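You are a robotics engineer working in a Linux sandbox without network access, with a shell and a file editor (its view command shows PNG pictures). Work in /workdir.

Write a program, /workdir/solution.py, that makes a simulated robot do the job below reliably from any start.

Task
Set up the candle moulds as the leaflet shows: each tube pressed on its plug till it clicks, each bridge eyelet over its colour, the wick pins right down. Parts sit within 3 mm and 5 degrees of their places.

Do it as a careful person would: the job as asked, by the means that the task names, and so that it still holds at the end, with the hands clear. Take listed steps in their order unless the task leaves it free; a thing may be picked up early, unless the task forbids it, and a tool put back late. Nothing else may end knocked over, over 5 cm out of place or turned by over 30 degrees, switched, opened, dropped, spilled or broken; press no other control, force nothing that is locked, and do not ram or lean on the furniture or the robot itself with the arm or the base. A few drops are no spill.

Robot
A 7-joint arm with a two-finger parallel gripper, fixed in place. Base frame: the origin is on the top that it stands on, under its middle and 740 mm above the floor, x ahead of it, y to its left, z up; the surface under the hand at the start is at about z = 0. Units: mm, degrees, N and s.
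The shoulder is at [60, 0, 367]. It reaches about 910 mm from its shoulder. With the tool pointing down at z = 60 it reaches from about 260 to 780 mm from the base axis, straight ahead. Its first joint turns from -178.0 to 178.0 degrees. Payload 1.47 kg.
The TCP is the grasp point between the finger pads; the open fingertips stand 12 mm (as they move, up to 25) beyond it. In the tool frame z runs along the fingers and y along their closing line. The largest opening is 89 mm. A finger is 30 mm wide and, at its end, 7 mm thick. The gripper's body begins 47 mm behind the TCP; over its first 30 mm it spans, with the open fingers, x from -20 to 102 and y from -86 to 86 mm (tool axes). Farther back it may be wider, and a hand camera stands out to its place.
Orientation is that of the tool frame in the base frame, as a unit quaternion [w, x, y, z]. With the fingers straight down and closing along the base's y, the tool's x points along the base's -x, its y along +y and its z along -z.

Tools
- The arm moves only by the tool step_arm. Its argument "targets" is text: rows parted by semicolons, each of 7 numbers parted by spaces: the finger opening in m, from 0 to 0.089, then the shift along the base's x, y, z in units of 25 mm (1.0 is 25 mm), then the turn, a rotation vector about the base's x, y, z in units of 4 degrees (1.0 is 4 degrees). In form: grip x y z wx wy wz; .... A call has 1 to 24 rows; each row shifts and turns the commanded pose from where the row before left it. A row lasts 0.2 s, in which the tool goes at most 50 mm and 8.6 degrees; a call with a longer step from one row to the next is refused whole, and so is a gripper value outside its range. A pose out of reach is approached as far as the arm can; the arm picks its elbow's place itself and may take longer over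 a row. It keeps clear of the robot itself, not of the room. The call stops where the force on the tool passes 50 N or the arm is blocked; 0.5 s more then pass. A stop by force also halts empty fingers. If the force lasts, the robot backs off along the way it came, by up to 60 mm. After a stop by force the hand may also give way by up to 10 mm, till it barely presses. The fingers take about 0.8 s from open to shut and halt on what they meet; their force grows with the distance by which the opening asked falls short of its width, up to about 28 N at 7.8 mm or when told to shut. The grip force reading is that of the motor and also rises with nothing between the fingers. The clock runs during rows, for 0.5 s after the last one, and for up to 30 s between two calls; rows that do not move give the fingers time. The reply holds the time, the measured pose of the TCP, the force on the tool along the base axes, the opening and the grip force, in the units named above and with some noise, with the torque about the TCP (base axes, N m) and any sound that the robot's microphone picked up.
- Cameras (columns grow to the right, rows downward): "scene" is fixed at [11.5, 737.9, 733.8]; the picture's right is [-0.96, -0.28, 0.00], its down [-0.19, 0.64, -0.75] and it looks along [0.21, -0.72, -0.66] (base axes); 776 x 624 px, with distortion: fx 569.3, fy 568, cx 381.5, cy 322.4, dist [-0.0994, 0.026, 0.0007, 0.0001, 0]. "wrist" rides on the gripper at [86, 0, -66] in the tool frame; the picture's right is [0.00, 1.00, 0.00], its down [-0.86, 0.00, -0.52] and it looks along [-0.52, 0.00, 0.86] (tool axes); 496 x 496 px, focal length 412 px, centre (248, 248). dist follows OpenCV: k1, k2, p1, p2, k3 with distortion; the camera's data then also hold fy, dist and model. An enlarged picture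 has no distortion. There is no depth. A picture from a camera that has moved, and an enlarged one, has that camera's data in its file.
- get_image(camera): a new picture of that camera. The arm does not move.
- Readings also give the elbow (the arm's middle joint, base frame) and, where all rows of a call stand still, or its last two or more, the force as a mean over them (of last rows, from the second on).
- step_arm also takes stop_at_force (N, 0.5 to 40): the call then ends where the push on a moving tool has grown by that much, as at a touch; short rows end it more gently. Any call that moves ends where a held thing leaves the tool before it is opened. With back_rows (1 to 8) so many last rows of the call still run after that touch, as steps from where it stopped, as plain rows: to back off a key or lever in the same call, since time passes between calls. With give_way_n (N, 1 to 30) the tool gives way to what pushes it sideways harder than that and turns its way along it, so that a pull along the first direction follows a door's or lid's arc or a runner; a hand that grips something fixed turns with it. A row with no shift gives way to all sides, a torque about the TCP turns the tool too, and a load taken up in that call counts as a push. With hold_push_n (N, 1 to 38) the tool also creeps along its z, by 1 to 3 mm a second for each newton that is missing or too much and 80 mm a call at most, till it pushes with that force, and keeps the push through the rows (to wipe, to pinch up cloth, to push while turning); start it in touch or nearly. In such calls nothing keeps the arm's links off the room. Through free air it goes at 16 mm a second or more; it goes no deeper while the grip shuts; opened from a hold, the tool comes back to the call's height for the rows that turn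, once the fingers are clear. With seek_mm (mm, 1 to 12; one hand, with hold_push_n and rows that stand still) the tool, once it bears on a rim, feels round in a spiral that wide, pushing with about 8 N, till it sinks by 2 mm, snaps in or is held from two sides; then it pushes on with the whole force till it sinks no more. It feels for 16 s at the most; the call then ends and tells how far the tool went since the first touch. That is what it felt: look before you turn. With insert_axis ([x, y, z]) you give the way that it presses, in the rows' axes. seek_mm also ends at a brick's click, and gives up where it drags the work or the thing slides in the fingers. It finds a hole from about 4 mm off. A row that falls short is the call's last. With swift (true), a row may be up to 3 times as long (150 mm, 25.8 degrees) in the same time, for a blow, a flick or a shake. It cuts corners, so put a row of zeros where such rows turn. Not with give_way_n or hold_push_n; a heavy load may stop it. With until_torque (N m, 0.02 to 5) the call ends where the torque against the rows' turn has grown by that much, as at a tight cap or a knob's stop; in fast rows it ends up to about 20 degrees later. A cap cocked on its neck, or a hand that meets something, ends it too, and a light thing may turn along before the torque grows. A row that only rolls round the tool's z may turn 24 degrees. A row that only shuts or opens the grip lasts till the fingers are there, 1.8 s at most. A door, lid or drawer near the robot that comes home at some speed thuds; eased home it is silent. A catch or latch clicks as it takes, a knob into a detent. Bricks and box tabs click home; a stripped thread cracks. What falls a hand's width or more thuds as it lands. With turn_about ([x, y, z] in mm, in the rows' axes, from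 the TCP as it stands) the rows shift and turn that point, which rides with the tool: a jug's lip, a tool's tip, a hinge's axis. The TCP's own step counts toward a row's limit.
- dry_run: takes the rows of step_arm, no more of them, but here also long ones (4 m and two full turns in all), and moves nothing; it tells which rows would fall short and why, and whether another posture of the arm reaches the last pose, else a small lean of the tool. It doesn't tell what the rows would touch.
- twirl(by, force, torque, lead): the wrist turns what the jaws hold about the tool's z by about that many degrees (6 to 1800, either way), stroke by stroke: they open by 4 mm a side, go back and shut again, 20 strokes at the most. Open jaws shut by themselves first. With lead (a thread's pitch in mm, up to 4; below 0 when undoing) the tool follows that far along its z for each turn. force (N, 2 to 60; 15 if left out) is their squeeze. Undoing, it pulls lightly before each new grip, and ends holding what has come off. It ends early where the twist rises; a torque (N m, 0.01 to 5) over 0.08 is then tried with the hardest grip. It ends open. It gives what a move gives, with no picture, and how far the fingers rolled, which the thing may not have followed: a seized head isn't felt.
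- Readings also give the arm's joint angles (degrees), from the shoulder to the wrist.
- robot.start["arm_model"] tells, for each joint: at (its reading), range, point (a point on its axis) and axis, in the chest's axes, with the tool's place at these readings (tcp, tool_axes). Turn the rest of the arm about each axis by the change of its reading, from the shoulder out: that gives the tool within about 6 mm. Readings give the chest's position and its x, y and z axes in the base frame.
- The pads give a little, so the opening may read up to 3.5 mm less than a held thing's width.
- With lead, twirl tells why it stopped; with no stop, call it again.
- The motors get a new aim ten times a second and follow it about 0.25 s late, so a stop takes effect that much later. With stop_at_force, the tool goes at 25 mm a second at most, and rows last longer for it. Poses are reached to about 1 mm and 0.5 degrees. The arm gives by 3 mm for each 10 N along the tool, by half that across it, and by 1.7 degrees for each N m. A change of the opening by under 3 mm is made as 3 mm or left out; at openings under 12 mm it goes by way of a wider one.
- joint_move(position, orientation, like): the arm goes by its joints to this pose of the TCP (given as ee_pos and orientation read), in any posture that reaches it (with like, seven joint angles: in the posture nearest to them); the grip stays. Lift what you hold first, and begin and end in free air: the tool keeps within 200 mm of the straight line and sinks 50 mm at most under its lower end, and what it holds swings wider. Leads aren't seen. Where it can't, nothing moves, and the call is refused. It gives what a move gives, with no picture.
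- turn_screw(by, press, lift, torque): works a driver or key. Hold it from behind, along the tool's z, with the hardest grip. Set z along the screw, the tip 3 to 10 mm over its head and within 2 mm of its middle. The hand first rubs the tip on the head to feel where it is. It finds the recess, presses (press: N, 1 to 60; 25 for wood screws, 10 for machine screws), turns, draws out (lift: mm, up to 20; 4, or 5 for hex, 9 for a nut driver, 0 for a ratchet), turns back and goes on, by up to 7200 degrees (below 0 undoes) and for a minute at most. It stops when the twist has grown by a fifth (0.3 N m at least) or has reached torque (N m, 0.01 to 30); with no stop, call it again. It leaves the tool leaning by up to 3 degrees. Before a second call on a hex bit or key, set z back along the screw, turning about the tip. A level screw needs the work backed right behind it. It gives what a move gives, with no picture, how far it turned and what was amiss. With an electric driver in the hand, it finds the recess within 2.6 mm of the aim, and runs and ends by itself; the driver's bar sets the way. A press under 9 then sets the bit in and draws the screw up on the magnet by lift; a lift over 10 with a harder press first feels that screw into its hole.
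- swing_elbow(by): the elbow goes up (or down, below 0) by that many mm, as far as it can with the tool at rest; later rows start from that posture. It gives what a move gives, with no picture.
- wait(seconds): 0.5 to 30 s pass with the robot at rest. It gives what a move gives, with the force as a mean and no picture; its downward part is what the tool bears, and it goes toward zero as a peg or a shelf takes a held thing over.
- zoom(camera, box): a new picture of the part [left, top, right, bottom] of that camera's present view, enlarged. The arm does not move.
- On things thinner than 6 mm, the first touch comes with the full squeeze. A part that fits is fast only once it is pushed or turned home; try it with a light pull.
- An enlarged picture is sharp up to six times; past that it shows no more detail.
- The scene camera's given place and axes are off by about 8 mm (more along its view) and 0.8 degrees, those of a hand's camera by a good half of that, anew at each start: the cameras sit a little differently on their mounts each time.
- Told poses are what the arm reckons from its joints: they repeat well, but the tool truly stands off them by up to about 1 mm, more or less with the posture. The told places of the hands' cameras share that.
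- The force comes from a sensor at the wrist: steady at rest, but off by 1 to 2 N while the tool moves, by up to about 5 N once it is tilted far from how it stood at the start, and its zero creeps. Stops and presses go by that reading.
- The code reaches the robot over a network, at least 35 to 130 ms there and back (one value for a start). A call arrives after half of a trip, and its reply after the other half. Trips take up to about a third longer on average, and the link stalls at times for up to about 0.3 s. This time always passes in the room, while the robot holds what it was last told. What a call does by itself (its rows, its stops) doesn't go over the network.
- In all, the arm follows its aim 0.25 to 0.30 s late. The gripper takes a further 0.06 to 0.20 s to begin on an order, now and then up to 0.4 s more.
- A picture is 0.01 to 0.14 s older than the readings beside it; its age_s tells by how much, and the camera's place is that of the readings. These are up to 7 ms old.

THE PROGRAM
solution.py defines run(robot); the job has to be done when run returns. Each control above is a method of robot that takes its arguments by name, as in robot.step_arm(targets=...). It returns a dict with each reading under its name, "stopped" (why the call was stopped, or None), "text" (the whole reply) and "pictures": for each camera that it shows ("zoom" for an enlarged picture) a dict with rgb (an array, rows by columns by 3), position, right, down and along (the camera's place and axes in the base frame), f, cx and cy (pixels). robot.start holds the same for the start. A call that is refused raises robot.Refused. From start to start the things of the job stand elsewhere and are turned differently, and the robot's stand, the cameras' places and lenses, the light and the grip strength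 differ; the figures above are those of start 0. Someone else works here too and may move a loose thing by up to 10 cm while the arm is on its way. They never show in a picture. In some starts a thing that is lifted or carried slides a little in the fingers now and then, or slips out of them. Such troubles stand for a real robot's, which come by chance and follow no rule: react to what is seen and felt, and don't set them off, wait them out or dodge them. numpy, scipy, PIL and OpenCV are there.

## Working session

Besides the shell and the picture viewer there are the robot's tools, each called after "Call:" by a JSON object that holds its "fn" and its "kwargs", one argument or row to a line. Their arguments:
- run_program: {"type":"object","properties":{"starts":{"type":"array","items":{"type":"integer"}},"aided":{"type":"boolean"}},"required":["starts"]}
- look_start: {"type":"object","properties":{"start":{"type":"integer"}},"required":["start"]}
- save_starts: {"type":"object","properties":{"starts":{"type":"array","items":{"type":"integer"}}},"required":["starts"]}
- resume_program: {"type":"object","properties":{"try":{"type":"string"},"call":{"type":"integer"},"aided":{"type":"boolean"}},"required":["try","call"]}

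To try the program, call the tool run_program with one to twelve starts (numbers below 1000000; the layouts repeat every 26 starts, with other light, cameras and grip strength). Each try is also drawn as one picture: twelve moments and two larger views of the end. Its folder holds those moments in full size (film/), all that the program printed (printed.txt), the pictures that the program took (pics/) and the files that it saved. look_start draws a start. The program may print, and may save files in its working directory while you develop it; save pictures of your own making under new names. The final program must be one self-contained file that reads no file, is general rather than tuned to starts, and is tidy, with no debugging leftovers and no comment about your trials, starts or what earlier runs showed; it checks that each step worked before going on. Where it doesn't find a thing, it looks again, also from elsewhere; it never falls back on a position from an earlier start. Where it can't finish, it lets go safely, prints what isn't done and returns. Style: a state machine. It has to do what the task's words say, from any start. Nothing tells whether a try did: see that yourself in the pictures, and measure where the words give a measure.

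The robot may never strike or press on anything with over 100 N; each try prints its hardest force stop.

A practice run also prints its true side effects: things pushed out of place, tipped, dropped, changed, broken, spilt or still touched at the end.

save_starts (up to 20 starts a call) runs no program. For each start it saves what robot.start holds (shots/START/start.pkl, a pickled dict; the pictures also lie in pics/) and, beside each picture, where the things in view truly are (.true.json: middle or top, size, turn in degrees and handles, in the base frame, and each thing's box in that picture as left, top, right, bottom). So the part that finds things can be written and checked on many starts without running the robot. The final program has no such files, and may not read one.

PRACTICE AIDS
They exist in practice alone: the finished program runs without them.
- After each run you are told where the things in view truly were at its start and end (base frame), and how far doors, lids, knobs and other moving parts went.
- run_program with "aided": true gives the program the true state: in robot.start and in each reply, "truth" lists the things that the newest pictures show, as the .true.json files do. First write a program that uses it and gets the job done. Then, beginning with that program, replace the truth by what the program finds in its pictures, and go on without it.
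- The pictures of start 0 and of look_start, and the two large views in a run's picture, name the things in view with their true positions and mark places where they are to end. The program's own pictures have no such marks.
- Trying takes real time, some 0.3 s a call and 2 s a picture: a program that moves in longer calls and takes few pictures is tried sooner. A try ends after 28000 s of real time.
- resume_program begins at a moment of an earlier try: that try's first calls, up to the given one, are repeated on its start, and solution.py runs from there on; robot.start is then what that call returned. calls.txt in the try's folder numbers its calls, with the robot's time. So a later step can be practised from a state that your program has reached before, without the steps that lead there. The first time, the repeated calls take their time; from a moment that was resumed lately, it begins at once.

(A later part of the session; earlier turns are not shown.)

```bash
cd /workdir && cat src/f_vision.py src/g_space.py src/h_arm.py
```

```text
# ---------------------------------------------------------------- pictures

CAMERA_IN_TOOL = pose((86.3, 0, -66.5), np.array([[0, -0.856, -0.517], [1, 0, 0], [0, -0.517, 0.856]]))


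def finger_solids(opening):
    """What the fingers hide, in the tool frame."""
    face, tip = opening / 2, finger_reach(opening)
    return [box((-x, x), (side * (face - 0.7), side * (face + thick)), (tip + low, tip + high))
            for side in (-1, 1) for x, thick, low, high in ((17, 8.5, -14, 0.8), (17, 15, -42, -10), (17, 45, -75, -36))]


class View:
    """A picture with the camera that took it; mount is the correction of the camera's told pose."""

    def __init__(self, picture, mount=None, screens=()):
        self.rgb = np.asarray(picture["rgb"])[..., :3].astype(np.float32)
        axes = np.stack([picture["right"], picture["down"], picture["along"]], -1)
        self.told = pose(picture["position"], Rotation.from_matrix(axes).as_matrix())
        self.f, self.middle = picture["f"], np.array([picture["cx"], picture["cy"]]) - 0.5
        self.size = np.array(self.rgb.shape[1::-1])
        self.screens = list(screens)
        self.cache = {}
        self.remount(np.eye(4) if mount is None else mount)

    def remount(self, mount):
        self.pose = self.told @ mount
        self.eye = origin(self.pose)

    def depth(self, points):
        return (points - self.eye) @ z_axis(self.pose)

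    def project(self, points):
        p = (points - self.eye) @ self.pose[:3, :3]
        return self.middle + self.f * p[..., :2] / np.maximum(p[..., 2:], 1e-3)

    def rays(self, pixels):
        slopes = (np.asarray(pixels, float) - self.middle) / self.f
        return slopes @ self.pose[:3, :2].T + z_axis(self.pose)

    def at_height(self, pixels, z):
        rays = self.rays(pixels)
        return self.eye + rays * ((z - self.eye[2]) / np.minimum(rays[..., 2], -1e-3))[..., None]

    def shows(self, points, blockers=(), border=2):
        pixels = self.project(points)
        inside = ((pixels > border) & (pixels < self.size - 1 - border)).all(-1)
        inside[inside] = ~hidden(self.screens + list(blockers), self.eye, points[inside])
        return inside

    def tones(self, blur):
        """The picture's log brightness and two log colour ratios, blurred."""
        blur = round(blur, 1)
        if blur not in self.cache:
            r, g, b = np.moveaxis(np.log(cv2.GaussianBlur(self.rgb, (0, 0), blur) + 8), -1, 0)
            self.cache[blur] = np.dstack([(r + g + b) / 3, r - g, b - g])
        return self.cache[blur]

    def sharpened(self, tiles):
        """The view at twice the size, pieced together from enlarged pictures that overlap."""
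        out = copy.copy(self)
        out.f, out.middle, out.size, out.cache = 2 * self.f, 2 * self.middle + 0.5, 2 * self.size, {}
        whole = cv2.resize(self.rgb, None, fx=2, fy=2, interpolation=cv2.INTER_CUBIC)
        total, weights = 1e-6 * whole, 1e-6
        for tile in tiles:
            scale = out.f / tile.f
            placing = np.column_stack([scale * np.eye(2), out.middle - scale * tile.middle])
            inset = np.minimum(*(np.minimum(i, i[::-1, ::-1]) for i in np.indices(tile.rgb.shape[:2]))) + 0.5
            weight = cv2.warpAffine(inset.clip(0, 40).astype(np.float32), placing, tuple(out.size))[..., None]
            rgb = cv2.warpAffine(tile.rgb, placing, tuple(out.size), flags=cv2.INTER_CUBIC,
                                 borderMode=cv2.BORDER_REPLICATE)
            gain = (weight * whole).sum((0, 1)) / (weight * rgb).sum((0, 1)).clip(1)
            total, weights = total + weight * gain * rgb, weights + weight
        out.rgb = (total / weights).clip(0, 255).astype(np.float32)
        return out


def sample(image, pixels):
    rows = np.asarray(pixels, np.float32).reshape(-1, 2)
    count, width = len(rows), 1024
    rows = np.vstack([rows, np.zeros((width - count % width, 2), np.float32)]).reshape(-1, width, 2)
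    values = cv2.remap(image, np.clip(rows, -9, 9999), None, cv2.INTER_LINEAR, borderMode=cv2.BORDER_REPLICATE)
    return values.reshape(-1, *image.shape[2:])[:count].reshape(pixels.shape[:-1] + image.shape[2:])


# ---------------------------------------------------------------- fitting a shape's edges to pictures

HALF_SCAN = 16


class Scan:
    """How strong the picture's edges are along short lines across a shape's expected edges."""

    def __init__(self, view, shape, at, reach, blockers):
        points, tangents, numbers = shape.edges(apply(inverse(at), view.eye))
        shown = view.shows(apply(at, points), blockers, border=6)
        self.view, self.own, self.numbers = view, points[shown], numbers[shown]
        self.points = apply(at, self.own)
        self.count = len(self.points)
        if self.count == 0:
            return
        self.pixels = view.project(self.points)
        tangents = unit(view.project(self.points + 0.1 * tangents[shown] @ at[:3, :3].T) - self.pixels)
        self.normals = tangents[:, ::-1] * [-1, 1]
        self.per_mm = view.f / np.median(view.depth(self.points))
        self.step = max(0.6, reach * self.per_mm / HALF_SCAN)
        across = np.arange(-HALF_SCAN - 1, HALF_SCAN + 2)[:, None, None] * self.step * self.normals[:, None, None]
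        beside = np.linspace(-1, 1, 5)[:, None] * max(2.0, 0.6 * self.per_mm) * tangents[:, None, None]
        tones = sample(view.tones(max(0.8, 0.6 * self.step)), self.pixels[:, None, None] + across + beside).mean(2)
        slope = (tones[:, 2:] - tones[:, :-2]) * [1, 0.8, 0.6]
        self.strength = norm(slope)
        self.noise = 0.012 + 1.5 * np.percentile(self.strength, 35)

    def support(self, width):
        """For each place on each line, how well an edge there agrees with the picture."""
        s = self.strength
        peaks = (s >= ndimage.maximum_filter1d(s, 3, axis=1)) * s ** 2 / (s ** 2 + (1.5 * self.noise) ** 2)
        peaks *= 0.6 + 0.4 * s / s.max(1, keepdims=True).clip(1e-6)
        peaks[:, [0, -1]] = 0
        places = np.arange(s.shape[1])
        spread = np.exp(-0.5 * ((places[:, None] - places) / width) ** 2)
        support = (peaks[:, :, None] * spread).max(1)
        support[:, [0, -1]] = support.mean(1, keepdims=True) * 0.5
        return support

    def nearest(self, width):
        """The offset (pixels) of the best edge near the middle of each line, and how far it is trusted."""
        s = self.strength
        inner, before, after = s[:, 1:-1], s[:, :-2], s[:, 2:]
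        offsets = np.arange(1 - HALF_SCAN, HALF_SCAN) + np.clip(
            0.5 * (after - before) / np.maximum(2 * inner - before - after, 1e-9), -0.5, 0.5)
        offsets = offsets * self.step
        trust = ((inner >= before) & (inner > after)) * inner ** 2 / (inner ** 2 + (1.5 * self.noise) ** 2)
        best = (trust * np.sqrt(inner) * np.exp(-0.5 * (offsets / width) ** 2)).argmax(1)
        rows = np.arange(self.count)
        return offsets[rows, best], trust[rows, best]

    def slopes(self, frame):
        """Pixels across each edge for a shift (mm) and a turn (degrees) of the shape in a frame's axes."""
        view = self.view
        across = self.normals @ view.pose[:3, :2].T * view.f
        across -= dot(self.normals, self.pixels - view.middle)[:, None] * z_axis(view.pose)
        across /= view.depth(self.points)[:, None]
        levers = np.radians(np.cross(self.points - origin(frame), across))
        return np.hstack([across @ frame[:3, :3], levers @ frame[:3, :3]])


def nudge(frame, change):
    """The motion that a shift and a turn in a frame's axes amount to."""
    return frame @ pose(change[:3]) @ spin(change[3:]) @ inverse(frame)


def search_edges(scans, frame, spread):
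    """The change within about spread that lays the most expected edges on seen ones."""
    random = np.random.default_rng(0)
    slopes = [scan.slopes(frame) / scan.step for scan in scans]

    def scores(changes, supports):
        total = 0
        for slope, support in zip(slopes, supports):
            places = np.clip(changes @ slope.T + HALF_SCAN + 0.5, 0, 2 * HALF_SCAN).astype(int)
            total = total + support[np.arange(len(support)), places].sum(1)
        return total / sum(map(len, slopes)) - 0.004 * ((changes / spread) ** 2).sum(1)

    changes = np.vstack([np.zeros(6), random.normal(size=(2500, 6)) * spread * random.uniform(0.4, 1.2, (2500, 1))])
    for width, keep, jitter in ((2.2, 40, 0.25), (1.6, 20, 0.12), (1.1, 8, 0.06), (0.9, 1, 0.0)):
        best = changes[np.argsort(-scores(changes, [scan.support(width) for scan in scans]))[:keep]]
        changes = np.vstack([best, np.repeat(best, 800 // keep, 0) + random.normal(size=(800, 6)) * spread * jitter])
    return best[0]


def edge_equations(scan, width):
    """Each edge point's offset from the seen edge (pixels), its weight, and whether it lies on one."""
    width = max(width * scan.per_mm, 1.0)
    offsets, trust = scan.nearest(width)
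    weights = trust * np.exp(-0.5 * (offsets / width) ** 2) / (0.7 ** 2 + (0.12 * scan.per_mm) ** 2)
    return offsets, weights, (trust > 0.3) & (np.abs(offsets) < max(0.35 * scan.per_mm, 1.2))


def fit(shape, at, views, spread, frame=None, blockers=(), reaches=(6.0, 2.5)):
    """Moves pose at till the shape's edges lie on those in the views; also gives the share that do.

    spread is how far it may be off: a shift and a turn along the axes of frame.
    """
    frame = pose(origin(at)) if frame is None else frame
    spread = np.maximum(np.array(spread, float), 1e-4)

    def scan_all(reach):
        scans = [Scan(view, shape, at, reach, blockers) for view in views]
        return [scan for scan in scans if scan.count >= 5]

    total = np.zeros(6)
    for reach in reaches:
        scans = scan_all(reach)
        if scans:
            change = search_edges(scans, frame, spread * reach / reaches[0])
            motion = nudge(frame, change)
            at, frame, total = motion @ at, motion @ frame, total + change
    agreement = 0.0
    for width in (0.6, 0.45, 0.3, 0.3, 0.2, 0.2):
        scans = scan_all(1.2)
        if not scans:
            break
        slopes = np.vstack([scan.slopes(frame) for scan in scans])
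        offsets, weights, agrees = (np.concatenate(v) for v in zip(*(edge_equations(s, width) for s in scans)))
        normal = slopes.T @ (slopes * weights[:, None]) / 6 + np.diag(spread ** -2)
        change = np.linalg.solve(normal, slopes.T @ (offsets * weights) / 6 - total / spread ** 2)
        motion = nudge(frame, change)
        at, frame, total, agreement = motion @ at, motion @ frame, total + change, agrees.mean()
    return at, agreement


def calibrate(shape, at, sightings):
    """The camera's mount and the pose of a shape that stands level on the table, and how much play they leave.

    sightings holds views from different places, each with the shape's pose as fitted to it alone.
    """
    rows = []
    for view, seen in sightings:
        scan = Scan(view, shape, seen, 1.2, ())
        offsets, weights, _ = edge_equations(scan, 0.2)
        rows.append((view, scan.own, scan.pixels + offsets[:, None] * scan.normals, scan.normals, np.sqrt(weights / 6)))
    spread = np.array([4, 4, 6, 0.6, 0.6, 0.6, 50, 50, 10] + [0.3, 0.3, 0.3, 0.04, 0.04, 0.04] * len(rows))

    def unpack(x):
        return nudge(np.eye(4), x[:6]), at @ flat(x[6], x[7], 0, x[8])

    def misses(x):
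        mount, place = unpack(x)
        out = [x / spread]
        for (view, own, pixels, normals, weights), play in zip(rows, x[9:].reshape(-1, 6)):
            view.remount(mount @ nudge(np.eye(4), play))
            out.append(dot(view.project(apply(place, own)) - pixels, normals) * weights)
        return np.concatenate(out)

    x = np.zeros(len(spread))
    for _ in range(3):
        now = misses(x)
        slopes = np.stack([misses(x + 1e-3 * step) - now for step in np.eye(len(x))], -1) / 1e-3
        x -= np.linalg.lstsq(slopes, now, rcond=None)[0]
    return *unpack(x), np.abs(x[9:] / spread[9:]).max()


# ---------------------------------------------------------------- free space

TABLE = box((-1500, 1500), (-1500, 1500), (-100, 0))
ROBOT_BASE = [box((-135, 135), (-130, 215), (68, 100)), cylinder(125, 0, 68), cylinder(35, 100, 1200, -100, 170),
              cylinder(65, 100, 115, SHOULDER[0]), cylinder(52, 100, 430, SHOULDER[0])]
BODY_MARGIN, FAR = 7.0, 60.0


def gaps(points, radii, solids):
    """The least distance of each set of balls from each solid, up to FAR."""
    out = np.full(points.shape[:-2] + (len(solids),), FAR)
    if out.size:
        middle = points.reshape(-1, points.shape[-2], 3).mean(0)
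        scatter = norm(points - middle).reshape(-1, len(radii)).max(0) + radii
        for i, solid in enumerate(solids):
            near = solid.distance(middle) < scatter + FAR
            if near.any():
                out[..., i] = np.minimum((solid.distance(points[..., near, :]) - radii[near]).min(-1), FAR)
    return out


def crowding(gap):
    """A cost that grows as things come near, and is infinite where they would touch."""
    return np.where(gap.min(-1) > 0.8, (np.maximum(0, 1 - gap / 12) ** 3).sum(-1) * 20, np.inf)


def awkwardness(joints):
    """A cost for an elbow swung out, a twisted wrist, a stretched arm and joints near their ends."""
    base, shoulder, roll, elbow, twist, wrist, hand = np.moveaxis(joints, -1, 0)
    swing, margin = np.abs(roll * np.sin(np.radians(shoulder))), joint_margin(joints)
    cost = ((roll / 40) ** 2 + (swing / 12) ** 2 + (twist / 100) ** 2 + (twist / 115) ** 6 + (hand / 170) ** 2
            + 5 * np.maximum(0, 1 - margin / 12) ** 2 + 8 * np.maximum(0, 1 - elbow / 50) ** 2
            + 0.5 * np.maximum(0, 1 - np.abs(wrist) / 15))
    return np.where((margin > 2) & (np.abs(base) < 140) & (swing < 30) & (shoulder > -55), cost, np.inf)


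class Space:
    """The obstacles, as met by the arm with a given finger opening and the points of a load in the tool frame."""

    def __init__(self, solids, opening, load=()):
        self.solids = [TABLE] + [solid.placed(np.eye(4), BODY_MARGIN) for solid in ROBOT_BASE] + list(solids)
        self.balls = np.vstack([hand_balls(opening)] + [np.append(point, 1.0) for point in load])

    def hand_gaps(self, tools):
        return gaps(apply(tools, self.balls[:, :3]), self.balls[:, 3], self.solids)

    def arm_gaps(self, joints):
        """The arm's gaps; the one to the table also stands for that between the shoulder and the arm or hand."""
        links = link_poses(joints)
        middles, shoulder = arm_balls(links), links[0][..., None, :3, :] @ np.append(SHOULDER + SHOULDER_BALL[:3], 1)
        found = gaps(middles, ARM_BALLS[:, 4] + 2, self.solids)
        middles = np.concatenate([middles, apply(links[6] @ TOOL_AT_ZERO, self.balls[:, :3])], -2)
        radii = np.append(ARM_BALLS[:, 4], self.balls[:, 3]) + SHOULDER_BALL[3] + BODY_MARGIN + 2
        found[..., 0] = np.minimum(found[..., 0], (norm(middles - shoulder) - radii).min(-1))
        return found

    def gaps(self, joints):
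        return np.minimum(self.hand_gaps(tool_pose(joints)), self.arm_gaps(joints))

    def rate(self, *stops):
        """Postures from which the tool can go through rows of poses, and a cost for awkward and crowded ones."""
        trials = np.stack([postures(tools[:, None], np.arange(-168, 169, 8.0)) for tools in stops])
        costs = awkwardness(trials).mean(0) + np.nan_to_num(np.abs(trials - trials[0]).max((0, -1)) / 30) ** 2
        rows, rated = np.arange(len(costs)), np.zeros(costs.shape, bool)
        for breadth in (0, 1, 3, 8):
            fresh = ~rated & np.isfinite(costs) & (costs <= costs.min(1, keepdims=True) + breadth)
            fresh &= ~rated[rows, costs.argmin(1), None]
            costs[fresh] += crowding(self.arm_gaps(trials[:, fresh])).max(0)
            rated |= fresh
        costs[~rated] = np.inf
        return trials[0, rows, costs.argmin(1)], costs.min(1)

    def is_free(self, start, goal):
        """Whether a move by the joints keeps its distance from things, the more so the farther from its ends."""
        shares = np.linspace(0, 1, int(np.abs(goal - start).max() / 2) + 3)[:, None]
        found, slack = self.gaps(start + shares * (goal - start)), 0.4 * norm(goal - start)
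        needed = np.minimum(found[0] + slack * shares, found[-1] + slack * (1 - shares)) - 1.5
        return (found >= needed.clip(None, 15)).all()

    def is_straight(self, start, goal):
        """Whether the hand can go straight between two poses without coming much nearer to things."""
        found = self.hand_gaps(blend(start, goal, np.linspace(0, 1, int(norm(origin(goal) - origin(start)) / 8) + 5)))
        ends = found[[0, -1]].min(0)
        return found[-1].min() > min(found[0].min(), 1) - 0.3 and (found >= ends - 0.3 * np.abs(ends) - 0.3).all(
            where=found < 10)

    def ways_out(self, joints):
        """Postures to which the tool can go straight, up and toward where the arm has room, with their costs."""
        tool, ways = tool_pose(joints), [(0, joints)]
        outward = (origin(tool) - SHOULDER) * [1, 1, 0]
        for rise, pull in itertools.product((30, 60, 100, 150, 220, 320), (0, 0.35, 0.8)):
            shift = rise * EZ + pull * (380 * unit(outward) - outward)
            if self.is_straight(tool, shifted(tool, shift)):
                way = follow(joints, shifted(tool, shift))
                if joint_margin(way) > 2 and self.arm_gaps(np.array([way, (way + joints) / 2])).min() > 0:
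                    ways.append((0.5 * norm(shift) + rise, way))
        return ways

    def route(self, start, goal):
        """The postures to pass by the joints, having gone straight to the first; as low as may be."""
        if self.is_free(start, goal):
            return [start, goal]
        pairs = sorted(itertools.product(self.ways_out(start), self.ways_out(goal)), key=lambda p: p[0][0] + p[1][0])
        for (_, a), (_, b) in pairs:
            if self.is_free(a, b):
                return [a, b]
        random = np.random.default_rng(0)
        for scatter in np.linspace(0.3, 2, 600):
            (_, a), (_, b) = pairs[random.integers(len(pairs))]
            between = (a + b) / 2 + scatter * random.normal(size=7) * [20, 20, 20, 25, 35, 35, 35]
            if (np.isfinite(awkwardness(between)) and self.gaps(between[None]).min() > 20
                    and self.is_free(a, between) and self.is_free(between, b)):
                return [a, between, b]
        raise Trouble("there is no free way for the arm")


# ---------------------------------------------------------------- the arm

WIDE_OPEN = 89.0
LONGEST_LEG = np.array([50, 45, 60, 60, 80, 70, 170])
WRIST_CAMERA = {"f": 412.0, "middle": 248.0, "size": 496}


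class Arm:
    """Moves the robot and keeps its last readings."""

    def __init__(self, robot):
        self.robot = robot
        self.mount, self.calibrated = np.eye(4), False
        self.sounds = ""
        self.read(robot.start)
        self.aim, self.grip = self.tool, min(self.opening, WIDE_OPEN)

    def read(self, reply):
        w, x, y, z = reply["orientation"]
        self.tool = pose(reply["ee_pos"], Rotation.from_quat([x, y, z, w]).as_matrix())
        self.joints = np.array(reply["joint angles"], float)
        self.opening, self.squeeze = reply["opening"], reply["grasp_force"]
        self.force = np.array(reply.get("mean force", reply["wrist_force"]), float)
        self.stopped = reply.get("stopped")

    def call(self, name, **arguments):
        try:
            reply = getattr(self.robot, name)(**arguments)
        except self.robot.Refused as refusal:
            raise Trouble(f"{name} was refused: {refusal}") from refusal
        self.sounds += str(reply.get("heard", ""))
        return reply

    def rows(self, target, step, still):
        shift, rotation = origin(target) - origin(self.aim), rotation_between(self.aim, target)
        count = int(np.ceil(max(norm(shift) / step, norm(rotation) / 6) - 1e-3))
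        steps = [np.append(shift / 25, rotation / 4) / max(count, 1)] * count + [np.zeros(6)] * still
        return [" ".join(f"{value:.5f}" for value in (self.grip / 1000, *row)) for row in steps or [np.zeros(6)]]

    def line(self, target, step=20.0, still=1, **options):
        """Moves the tool straight to a pose; tells whether it got there without a stop."""
        rows, start = self.rows(target, step, still), self.aim
        for first in range(0, len(rows), 24):
            self.read(self.call("step_arm", targets=";".join(rows[first:first + 24]), **options))
            if self.stopped:
                way = origin(target) - origin(start)
                share = dot(origin(self.tool) - origin(start), way) / max(dot(way, way), 1e-9)
                self.aim = blend(start, target, share) if "row's line" in self.stopped else self.tool
                return False
        self.aim = target
        return True

    def shift(self, by, **options):
        return self.line(shifted(self.aim, by), **options)

        self.grip = float(np.clip(opening, 0, WIDE_OPEN))
        self.line(self.aim, still=3)

    def glide(self, target):
        if not self.line(target, step=25):
            raise Trouble(f"the arm stopped on its way: {self.stopped}")

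    def travel(self, goal, halvings=3):
        """Goes to a posture in legs that stay near the straight line, and halves those that are refused."""
        start = self.joints
        legs = int(np.abs((goal - start) / LONGEST_LEG).max()) + 1
        for joints in np.linspace(start, goal, legs + 1)[1:]:
            target = tool_pose(joints)
            x, y, z, w = Rotation.from_matrix(target[:3, :3]).as_quat().tolist()
            try:
                reply = self.call("joint_move", position=origin(target).tolist(), orientation=[w, x, y, z],
                                  like=joints.tolist())
            except Trouble:
                if halvings == 0:
                    raise
                self.travel((self.joints + joints) / 2, halvings - 1)
                self.travel(joints, halvings - 1)
                continue
            self.read(reply)
            self.aim = self.tool if self.stopped else target
            if self.stopped:
                raise Trouble(f"the arm stopped on its way: {self.stopped}")

    def rest(self, seconds):
        self.read(self.call("wait", seconds=seconds))

    def settle(self, target):
        """Goes to a pose, and makes up for what the arm falls short of it."""
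        self.line(target, still=2)
        for _ in range(3):
            shift, rotation = origin(target) - origin(self.tool), rotation_between(self.tool, target)
            if norm(shift) > 6 or norm(rotation) > 3 or self.stopped:
                raise Trouble("the arm did not reach its pose")
            if norm(shift) < 0.45 and norm(rotation) < 0.2:
                break
            self.line(moved(self.aim, 0.8 * shift, 0.8 * rotation), still=2)

    def holds(self, width):
        return self.squeeze > 8 and -4.5 < self.opening - width < 2.5

    def view(self, reply, name):
        slack = 0.0 if self.calibrated else 5.0
        screens = [solid.placed(self.tool, slack) for solid in finger_solids(self.opening)]
        return View(reply["pictures"][name], self.mount, screens + ROBOT_BASE)

    def look(self):
        return self.view(self.call("get_image", camera="wrist"), "wrist")

    def zoom(self, left, top, side):
        return self.view(self.call("zoom", camera="wrist", box=[left, top, left + side, top + side]), "zoom")

    def look_sharp(self):
        whole = self.look()
        side = int(whole.size[0]) // 2 + 12
        corners = itertools.product((0, int(whole.size[0]) - side), repeat=2)
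        return whole.sharpened([self.zoom(left, top, side) for left, top in corners])

    def look_at(self, points, margin):
        """A picture of some points and a margin round them, enlarged as far as they allow."""
        f, middle, size = WRIST_CAMERA.values()
        local = apply(inverse(self.tool @ CAMERA_IN_TOOL @ self.mount), np.reshape(points, (-1, 3)))
        depth = local[:, 2:].clip(20)
        pixels, border = middle + f * local[:, :2] / depth, f * margin / depth
        low, high = (pixels - border).min(0).clip(0, size), (pixels + border).max(0).clip(0, size)
        side = int(np.clip((high - low).max(), size / 6, size))
        if side > 0.75 * size:
            return self.look_sharp()
        return self.zoom(*(int(value) for value in np.clip((low + high - side) / 2, 0, size - side)), side)
```

```bash
cd /workdir && cat src/i_find.py src/j_parts.py src/k_world.py
```

```text
# ---------------------------------------------------------------- finding the large, level things

CELL, MAP_CORNER, MAP_CELLS = 3.0, np.array([-300.0, -960.0]), (400, 640)


def above(value, limit, softness):
    return np.clip(0.5 + (value - limit) / (2 * softness), 0, 1)


def edge_feature(tones):
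    """The doubled angle of the edge in each cell, as a complex number of length up to one."""
    across, down = np.gradient(tones * [1, 1.5, 1.5], axis=(0, 1))
    doubled = ((across + 1j * down) ** 2).sum(-1)
    return doubled / (np.abs(doubled) + 0.06 ** 2)


def dark_grey(tones):
    return above(tones[..., 2], -0.1, 0.06) * above(-tones[..., 0], -4.85, 0.2)


def paper_white(tones):
    return above(tones[..., 2], -0.16, 0.06) * above(tones[..., 0], 4.95, 0.25)


def level_map(views, z, feature):
    """A feature of the views, laid on the level plane at height z."""
    x, y = np.indices(MAP_CELLS) * CELL + MAP_CORNER[:, None, None]
    points = np.dstack([x, y, np.full(MAP_CELLS, z)])
    total, weights = 0, 0.01
    for view in views:
        shown = np.kron(view.shows(points[2::4, 2::4], border=6), np.ones((4, 4)))
        weight = shown * ((view.eye[2] - z) / norm(points - view.eye)) ** 4
        total = total + weight * feature(sample(view.tones(1.0), view.project(points)))
        weights = weights + weight
    return total / weights


def edge_layer(shape, z):
    """A shape's edges at height z, as a layer: the feature, its height, points, weights and how fast they turn."""
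    points, tangents, _ = shape.edges(np.array([0.0, -300.0, 3000.0]))
    near = np.abs(points[:, 2] - z) < 4
    return edge_feature, z, points[near], -np.exp(2j * np.radians(bearing(tangents[near]))) / near.sum(), 2


def face_layer(feature, z, half_x, half_y, middle_y=0.0, border=0.0):
    """A rectangle that shows a feature, with a border that does not."""
    x, y = grid(np.arange(-half_x - 21, half_x + 22, 6), np.arange(-half_y - 21, half_y + 22, 6))
    outside = np.maximum(np.abs(x) - half_x, np.abs(y) - half_y)
    weights = 0.8 * (outside < 0) / (outside < 0).sum() - border * (outside > 6) / (outside > 6).sum()
    return feature, z, np.stack([x, y + middle_y, 0 * x], -1), weights, 0


LAYERS = {
    STAND: [edge_layer(STAND, STAND_TOP), face_layer(dark_grey, STAND_TOP, 132, 42, border=0.8)],
    TUBE_BOARD: [edge_layer(TUBE_BOARD, BOARD_TOP), face_layer(dark_grey, BOARD_TOP, 85, 110, border=0.8)],
    PIN_BOARD: [edge_layer(PIN_BOARD, BOARD_TOP), face_layer(dark_grey, BOARD_TOP, 130, 65, border=0.8)],
    LEAFLET: [edge_layer(LEAFLET, 0), edge_layer(LEAFLET, 262), face_layer(paper_white, 40, 210, 24, 23),
              face_layer(paper_white, 222, 210, 24, 128)]}


def search_level(layers, views, count):
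    """The poses on the table at which a thing's layers agree best with the views, with their scores."""
    blur = ndimage.fourier_gaussian(np.ones(MAP_CELLS), 1.0)
    spectra = [(fft.fft2(level_map(views, z, feature)) * blur).astype(np.complex64) for feature, z, *_ in layers]
    best, best_yaw = np.full(MAP_CELLS, -np.inf), np.zeros(MAP_CELLS)
    for yaw in np.arange(0, 360, 2.5):
        product = 0
        for spectrum, (_, _, points, weights, rate) in zip(spectra, layers):
            template = np.zeros(MAP_CELLS, np.complex64)
            cells = np.round(apply(turn(EZ, yaw), points)[:, :2] / CELL).astype(int)
            np.add.at(template, tuple(cells.T), weights * np.exp(1j * rate * np.radians(yaw)))
            product = product + spectrum * fft.fft2(template).conj()
        score = fft.ifft2(product).real
        best_yaw[score > best], best = yaw, np.maximum(score, best)
    peaks = np.argwhere(best == ndimage.maximum_filter(best, 21))
    peaks = sorted(map(tuple, peaks), key=lambda cell: -best[cell])[:count]
    return [(flat(*(MAP_CORNER + CELL * np.array(cell)), 0, best_yaw[cell]), best[cell]) for cell in peaks]


def find_furniture(views):
    """The likeliest poses of the leaflet, the stand and the two boards, none on top of another."""
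    shapes = (STAND, TUBE_BOARD, PIN_BOARD)
    choices = [choice for choice in itertools.product(*(search_level(LAYERS[shape], views, 5) for shape in shapes))
               if all(norm(origin(a[0]) - origin(b[0])) > 150 for a, b in itertools.combinations(choice, 2))]
    if not choices:
        raise Trouble("the stand and the boards were not found")
    found = dict(zip(shapes, max(choices, key=lambda choice: sum(score for _, score in choice))))
    found[LEAFLET] = search_level(LAYERS[LEAFLET], views, 1)[0]
    return found


def find_clutter(views):
    """Boxes round the large heaps of coloured cloth."""
    def vivid(tones):
        return ((tones[..., 2] > 0.22) | (tones[..., 1] < -0.35)).astype(float)

    mask = ndimage.binary_opening(ndimage.binary_closing(level_map(views, 45, vivid) > 0.5, iterations=3), iterations=4)
    labels, count = ndimage.label(mask)
    heaps = []
    for label in range(1, count + 1):
        points = np.argwhere(labels == label) * CELL + MAP_CORNER
        if len(points) * CELL ** 2 > 5000:
            (x, y), (length, width), yaw = cv2.minAreaRect(points.astype(np.float32))
            heaps.append(Solid(flat(x, y, 38, yaw), (length / 2 + 18, width / 2 + 18, 38), False))
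    return heaps


def find_bare_table(views):
    """Places where the table lies bare all round."""
    def wood_or_mat(tones):
        return ((tones[..., 2] < -0.12) & (tones[..., 2] > -0.6)).astype(float)

    clear = ndimage.distance_transform_edt(level_map(views, 0, wood_or_mat) > 0.5) * CELL
    cells = np.argwhere(clear[::10, ::10] > 55) * 10
    return np.column_stack([cells * CELL + MAP_CORNER, np.zeros(len(cells))])


def fit_stand(at, views):
    """The camera's mount and the stand's pose, from views of it; None where too few of them agree."""
    def fit_all(guess):
        return [fit(STAND, guess, [view], (8, 8, 6, 0.6, 0.6, 1.5), reaches=(18, 8, 2.5)) for view in views]

    trials = [(guess, fit_all(guess)) for guess in (at, at @ turn(EZ, 180))]
    at, fits = max(trials, key=lambda trial: max(agreement for _, agreement in trial[1]))
    for _ in range(3):
        good = [(view, seen) for view, (seen, agreement) in zip(views, fits) if agreement > 0.66]
        if not good:
            break
        mount, at, play = calibrate(STAND, at, good)
        if len(good) >= 4 and play < 4:
            return mount, at
        for view in views:
            view.remount(mount)
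        fits = fit_all(at)
    return None


# ---------------------------------------------------------------- finding the loose parts

def colour_mask(view, colour):
    if colour not in view.cache:
        _, red, blue = np.moveaxis(view.tones(0.8), -1, 0)
        masks = {"red": (red + 0.8 * blue > 0.33) & (red > 0.48),
                 "yellow": (blue + 0.9 * red < -0.38) & (blue < -0.58),
                 "teal": (red < -0.27) & (blue > -0.35)}
        view.cache.update({name: mask.astype(np.float32) for name, mask in masks.items()})
    return view.cache[colour]


def blobs(view, colour, smallest, largest, known):
    """The patches of a colour, not on a known solid, whose area (square mm) lies in a range: mask and middle."""
    mask = colour_mask(view, colour).copy()
    mask[rows, columns] = ~hidden(known, view.eye, view.at_height(np.column_stack([columns, rows]), 0))
    gap = int(np.clip(6 * view.f / view.eye[2], 3, 25))
    count, labels, _, middles = cv2.connectedComponentsWithStats(cv2.dilate(mask.astype(np.uint8), np.ones((gap, gap))))
    sizes = np.bincount(labels.ravel(), mask.ravel())
    for i in range(1, count):
        if smallest < sizes[i] * (view.depth(view.at_height(middles[i], 30)) / view.f) ** 2 < largest:
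            yield mask * (labels == i), middles[i]


def painted_side(radius, low, high):
    """Points on a cylinder's side, and their outward normals times the areas they stand for."""
    angles, shares = grid(np.arange(0, 360, 10), np.linspace(0.1, 0.9, 5))
    points = radius * heading(angles) + (low + shares[:, None] * (high - low)) * EZ
    return np.stack([points, heading(angles) * 2 * np.pi * radius * (high - low) / len(angles)])


def painted_end(inner, outer, middle, normal):
    """The same for a flat ring."""
    angles, shares = grid(np.arange(0, 360, 15), np.linspace(0.15, 0.85, 4))
    points = middle + np.sqrt(inner ** 2 + shares[:, None] * (outer ** 2 - inner ** 2)) * heading(angles)
    return np.stack([points, 0 * points + normal * np.pi * (outer ** 2 - inner ** 2) / len(angles)])


def painted_drum(radius, low, high):
    return np.hstack([painted_side(radius, low, high), painted_end(0, radius, low * EZ, -EZ),
                      painted_end(0, radius, high * EZ, EZ)])


def seen_paint(paint, poses, view):
    """For each pose, the painted points, and how many square pixels each stands for."""
    points, normals = apply(poses, paint[0]), paint[1] @ np.swapaxes(poses[:, :3, :3], 1, 2)
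    return points, np.maximum(dot(normals, view.eye - points), 0) * view.f ** 2 / view.depth(points).clip(1) ** 3


def evidence(shape, at, views, blockers, tolerance):
    """The number of a shape's edge points that lie near a seen edge, less a price for each that should."""
    total = 0.0
    for view in views:
        scan = Scan(view, shape, at, 4 * tolerance, blockers)
        if scan.count:
            total += (scan.support(tolerance * scan.per_mm / scan.step)[:, HALF_SCAN] - 0.35).sum()
    return total


def grasps(width, tilts, anchors, insets, offsets, face, wanted):
    """Tool poses in a part's frame that close along its y axis, and a cost for each.

    An anchor on the part lies on the pad, at an inset from its tip and an offset from its middle.
    face holds points at which the pads can touch; the wanted number of them should lie on the pad.
    """
    tip = finger_reach(width)
    tools = np.array([pose(anchor) @ turn(EY, 180 + tilt) @ pose((offset, 0, inset - tip))
                      for tilt, anchor, inset, offset in itertools.product(tilts, anchors, insets, offsets)])
    local = apply(inverse(tools), face)
    touching = ((np.abs(local[..., 0]) < 13.5) & (local[..., 2] < tip) & (local[..., 2] > tip - 30)).sum(1)
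    costs = (2 * np.maximum(1, wanted / touching.clip(1)) ** 2 + np.abs(local.mean(1)[:, 0]) / 6
             + angle_between(z_axis(tools), -EZ).clip(0, 30) / 10)
    return tools[touching > 0.5 * wanted], costs[touching > 0.5 * wanted]


def axis_points(low, high):
    return np.arange(low + 0.25, high, 0.5)[:, None] * EZ


class Part:
    """A loose part that is round about its z axis.

    home is its place in the stand's frame. On its way there it may first touch at the height entry above it,
    and it is in once it is no higher than slack. sway is how far a guess at its tilt may be off.
    """

    spins = np.arange(0, 360, 15.0)
    sway, touch = 5.0, 5.0

    def __init__(self, name, colour, shape, paints, width, length, home):
        self.name, self.colour, self.shape, self.paints = name, colour, shape, paints
        self.width, self.length, self.home = width, length, pose(home)
        self.outline = np.vstack([solid.outline() for solid in shape.solids])

    def middle(self, at):
        return origin(at) + z_axis(at) * self.length / 2

    def apart(self, a, b):
        """How far two poses differ: the shift of the middle and the turn."""
        return np.array([norm(self.middle(a) - self.middle(b)), angle_between(z_axis(a), z_axis(b))])

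    def resting(self, axes):
        """Poses with these z axes, centred over the origin, that touch the floor at height zero."""
        poses = np.array([along((0, 0, 0), axis) @ pose((0, 0, -self.length / 2)) for axis in axes])
        return shifted(poses, -apply(poses, self.outline)[..., 2].min(1)[:, None] * EZ)

    def lying(self, step):
        return self.resting(heading(np.arange(0, 360, step)))

    def rests(self):
        """The ways in which it may be found."""
        return np.concatenate([self.resting([EZ, -EZ]), self.lying(7.5)])

    def parkings(self):
        """The ways in which it can be set aside, the better first."""
        return [self.resting([EZ]), self.lying(45)]

    def colour_share(self, poses, views, blockers=()):
        """For each pose, how much of what should be coloured is; a half where none of it shows."""
        right, total = np.full(len(poses), 4.0), 8.0
        for view, (colour, paint) in itertools.product(views, self.paints.items()):
            points, areas = seen_paint(paint, poses, view)
            areas = areas * view.shows(points, blockers) / view.f ** 2 * 1e5
            right = right + dot(areas, sample(colour_mask(view, colour), view.project(points)))
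            total = total + areas.sum(1)
        return right / total

    def covering(self, view, mask, middle, floor):
        """Resting poses whose coloured faces would cover a blob."""
        paint, = self.paints.values()
        poses = shifted(self.rests(), floor * EZ + view.at_height(middle, floor + 20) * [1, 1, 0])
        for _ in range(2):
            points, areas = seen_paint(paint, poses, view)
            centres = (points * areas[..., None]).sum(1) / areas.sum(1)[:, None].clip(1e-6)
            poses = shifted(poses, view.at_height(middle, centres[:, 2]) - centres)
        points, areas = seen_paint(paint, poses, view)
        areas = areas * view.shows(points)
        both = dot(areas, sample(mask, view.project(points)))
        overlaps = both / (areas.sum(1) + mask.sum() - both)
        return poses[overlaps > max(0.25, 0.6 * overlaps.max())]

    def patches(self, view, world):
        """The blobs in a view that may belong to it."""
        colour, = self.paints
        return blobs(view, colour, self.width, 3 * self.width ** 2, world.coloured(colour, self.name))

    def guesses(self, views, world):
        return [at for view in views for mask, middle in self.patches(view, world)
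                for floor in world.floors(view, middle) for at in self.covering(view, mask, middle, floor)]

    def fit(self, at, views, shift, tilt, blockers=(), reaches=(6.0, 2.5)):
        frame = pose(self.middle(at), at[:3, :3])
        return fit(self.shape, at, views, [shift] * 3 + [tilt, tilt, 0], frame, blockers, reaches)

    def confirm(self, at, views, shift, tilt, blockers):
        """The pose near a guess at which the views show it; None where they do not."""
        at, agreement = self.fit(at, views, shift, tilt, blockers)
        return at if agreement > 0.52 and self.colour_share(at[None], views, blockers)[0] > 0.35 else None

    def recognise(self, views, world):
        """The pose that the views bear out best; None where there is none."""
        blockers, poses = world.solids([self.name]), np.array(self.guesses(views, world))
        if len(poses) == 0:
            return None
        shares = self.colour_share(poses, views, blockers)
        poses = poses[[i for i in np.argsort(-shares)[:90] if shares[i] > 0.25]]
        tried = []
        for at in sorted(poses, key=lambda at: -evidence(self.shape, at, views, blockers, 1.5)):
            if len(tried) < 7 and all((self.apart(at, other) > (6, 4 * self.sway)).any() for other in tried):
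                tried.append(at)
        found = [at for at in (self.confirm(at, views, 3.5, self.sway, blockers) for at in tried) if at is not None]
        return max(found, key=lambda at: evidence(self.shape, at, views, blockers, 0.4), default=None)


class Plug(Part):
    sway, entry, slack, hover = 8.0, STAND_TOP - SEAT_FLOOR, 2.8, 40.0

    def __init__(self, colour):
        radius = TUBE_RADIUS[colour] + 1.5
        super().__init__(f"{colour} plug", colour, PLUG[colour], {colour: painted_drum(radius - 0.5, 0, 18)},
                         2 * radius, PLUG_HEIGHT, (SEAT_X[colour], 0, SEAT_FLOOR))
        self.grasps = grasps(self.width, np.arange(-165, 181, 15), [10.4 * EZ], (3.5, 6.5), (-9, 0, 9),
                             axis_points(0, FLANGE_TOP), 14)

    def rests(self):
        leaning = [EZ + 0.42 * side for side in heading(np.arange(0, 360, 45))]
        return np.concatenate([self.resting([EZ, -EZ] + leaning), self.lying(22.5)])


class Tube(Part):
    entry, slack, hover = PLUG_HEIGHT - FLANGE_TOP, 4.0, 40.0

    def __init__(self, colour):
        radius = TUBE_RADIUS[colour]
        super().__init__(f"{colour} tube", colour, TUBE[colour], {colour: painted_side(radius + 0.3, *BAND)},
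                         2 * radius, TUBE_LENGTH, (SEAT_X[colour], 0, SEAT_FLOOR + FLANGE_TOP))
        self.grasps = grasps(self.width, np.arange(-165, 181, 15), [z * EZ for z in (25, 35, 45, 55)], (8, 14), [0],
                             axis_points(0, TUBE_LENGTH), 52)


class Pin(Part):
    sway, touch, entry, slack, hover = 3.0, 4.0, PIN_NECK, 20.0, PIN_NECK + 22

    def __init__(self, colour):
        tip = POST_SHOULDER + BRIDGE_THICKNESS - PIN_NECK
        super().__init__(f"pin for the {colour} mould", colour, PIN, {}, 15.0, PIN_LENGTH, (SEAT_X[colour], 0, tip))
        self.grasps = grasps(self.width, np.arange(-75, 76, 15), [101 * EZ], (4, 6), (-8, 0, 8),
                             axis_points(94.5, 107.5), 22)

    def lying(self, step):
        return self.resting(heading(np.arange(0, 360, step)) + 0.063 * EZ)

    def guesses(self, views, world):
        return []

    def parkings(self):
        return [self.lying(45)]


class Bridge(Part):
    """The one part that is not round: its x axis runs from the red eyelet to the teal one."""

    spins = np.zeros(1)
    entry, slack, hover = POST_TOP - POST_SHOULDER, 3.5, 40.0

    def __init__(self):
        paints = {c: painted_end(4.6, 7.2, np.array([SEAT_X[c], 0, BRIDGE_THICKNESS]), EZ) for c in COLOURS}
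        super().__init__("bridge", None, BRIDGE, paints, 20.0, BRIDGE_THICKNESS, (0, 0, POST_SHOULDER))
        x, z = grid(np.arange(-129, 130, 2), np.arange(1, 10, 2))
        tools, costs = grasps(self.width, np.arange(-45, 46, 15), [(x, 0, 5) for x in range(-96, 97, 12)],
                              (3.5, 7), [0], np.column_stack([x, 0 * x, z]), 50)
        self.grasps = np.concatenate([tools, turn(EZ, 180) @ tools]), np.tile(costs, 2)

    def apart(self, a, b):
        return np.array([norm(self.middle(a) - self.middle(b)), norm(rotation_between(a, b))])

    def parkings(self):
        return [turn(EZ, np.arange(0, 360, 30))]

    def patches(self, view, world):
        return [blob for c in COLOURS for blob in blobs(view, c, 25, 400, world.coloured(c, self.name))]

    def guesses(self, views, world):
        """Level poses that put two eyelets on blobs of their colours."""
        spots = [(SEAT_X[c], view.at_height(middle, floor + BRIDGE_THICKNESS)) for view in views for c in COLOURS
                 for _, middle in blobs(view, c, 25, 400, world.coloured(c, self.name))
                 for floor in (0, BOARD_TOP, REST_TOP, STAND_TOP, HOLDER_TOP, POST_SHOULDER - 3, POST_TOP)]
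        return [flat(*(a - BRIDGE_THICKNESS * EZ), bearing(b - a)) @ pose((-x_a, 0, 0))
                for (x_a, a), (x_b, b) in itertools.permutations(spots, 2)
                if x_a < x_b and abs(a[2] - b[2]) < 1 and abs(norm(b - a) - (x_b - x_a)) < 5]

    def fit(self, at, views, shift, tilt, blockers=(), reaches=(6.0, 2.5)):
        frame = pose(self.middle(at), at[:3, :3])
        return fit(self.shape, at, views, [shift] * 3 + [tilt, tilt / 4, tilt / 4], frame, blockers, reaches)


# ---------------------------------------------------------------- what is known of the table

FURNITURE = {"stand": STAND, "tube board": TUBE_BOARD, "pin board": PIN_BOARD, "leaflet": LEAFLET}
UNSEEN_PARTS = box((-1500, 1500), (-1500, 1500), (0, 125))


class World:
    """Where the things are, by name, as last seen."""

    def __init__(self):
        self.shapes, self.poses = {}, {}
        self.clutter = [box((-1500, 1500), (-1500, 1500), (0, 300))]
        self.bare_spots = np.zeros((0, 3))

    def put(self, name, shape, at):
        self.shapes[name], self.poses[name] = shape, at

    def forget(self, name):
        self.poses.pop(name, None)

    def solids_of(self, names, grow=0.0):
        return [solid.placed(at, grow) for name, at in self.poses.items() if name in names
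                for solid in self.shapes[name].solids]

    def solids(self, without=()):
        return self.solids_of(set(self.poses) - set(without))

    def obstacles(self, without=()):
        """The things' solids, with room round the leaflet, and the clutter."""
        return self.solids((*without, "leaflet")) + self.solids_of(["leaflet"], 8.0) + self.clutter

    def coloured(self, colour, without):
        """The solids of the known things that may show a colour."""
        likely = {name for name in self.poses if name.split()[0] in (colour, "leaflet", "bridge")}
        return self.solids_of(likely - {without}, 2.0)

    def floors(self, view, pixel):
        """The heights of the level faces on which a thing seen at a pixel may rest."""
        slabs = [self.shapes[name].solids[0].placed(self.poses[name]) for name in ("stand", "tube board", "pin board")]
        tops = [(slab, slab.frame[2, 3] + slab.half[2]) for slab in slabs + ROBOT_BASE[:1]]
        return [0.0] + [z for slab, z in tops if slab.distance(view.at_height(pixel, z + 25)) < 55]

    def wall(self):
        """Bounds the hand's way past the end of the work, where nothing has been looked at."""
        board = self.poses["pin board"]
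        side = np.sign(dot(origin(board) - origin(self.poses["stand"]), board[:3, 0]))
        return box((side * 300, side * 900), (-900, 900), (0, 1500)).placed(board)


def camera_poses(eyes, target, rolls):
    """Tool poses that point the camera from each eye at the target, rolled about its line of sight."""
    ahead = unit(target - eyes)
    right = unit(np.cross(ahead, EX))
    cameras = pose(eyes, np.stack([right, np.cross(ahead, right), ahead], -1))
    return (cameras[:, None] @ turn(EZ, rolls) @ inverse(CAMERA_IN_TOOL)).reshape(-1, 4, 4)


def choose_viewpoint(space, joints_now, eyes, points, blockers, eye_costs=0.0, earlier=()):
    """The posture that shows most of the points from one of the eyes, unlike the earlier camera poses."""
    rolls, target = np.arange(0, 360, 20.0), points.mean(0)
    tools = camera_poses(eyes, target, rolls)
    cameras = tools @ CAMERA_IN_TOOL
    unseen = hidden(ROBOT_BASE + blockers, eyes[:, None], points)
    local = apply(inverse(cameras), points)
    slopes = local[..., :2] / local[..., 2:]
    unseen = (np.repeat(unseen, len(rolls), 0) | (np.abs(slopes).max(-1) > 0.57)
              | ((slopes[..., 1] > 0.18) & (np.abs(slopes[..., 0]) > 0.3)))
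    joints, costs = space.rate(tools)
    costs += 25 * unseen.mean(1) + np.repeat(eye_costs + np.zeros(len(eyes)), len(rolls))
    costs += crowding(space.hand_gaps(tools) / 3) + np.nan_to_num(norm(joints - joints_now)) / 150
    for camera in earlier:
        costs += np.maximum(0, 50 - angle_between(z_axis(cameras), z_axis(camera))) / 4
        costs += np.maximum(0, 45 - angle_between(cameras[:, 2, :3], camera[2, :3])) / 8
    if not np.isfinite(costs.min()):
        raise Trouble("there is no place to look from")
    return joints[costs.argmin()]


def patch(at, half_x, half_y, z):
    """Points spread over a level rectangle."""
    x, y = grid(np.linspace(-half_x, half_x, 5), np.linspace(-half_y, half_y, 5))
    return apply(at, np.column_stack([x, y, np.full(len(x), z)]))
```

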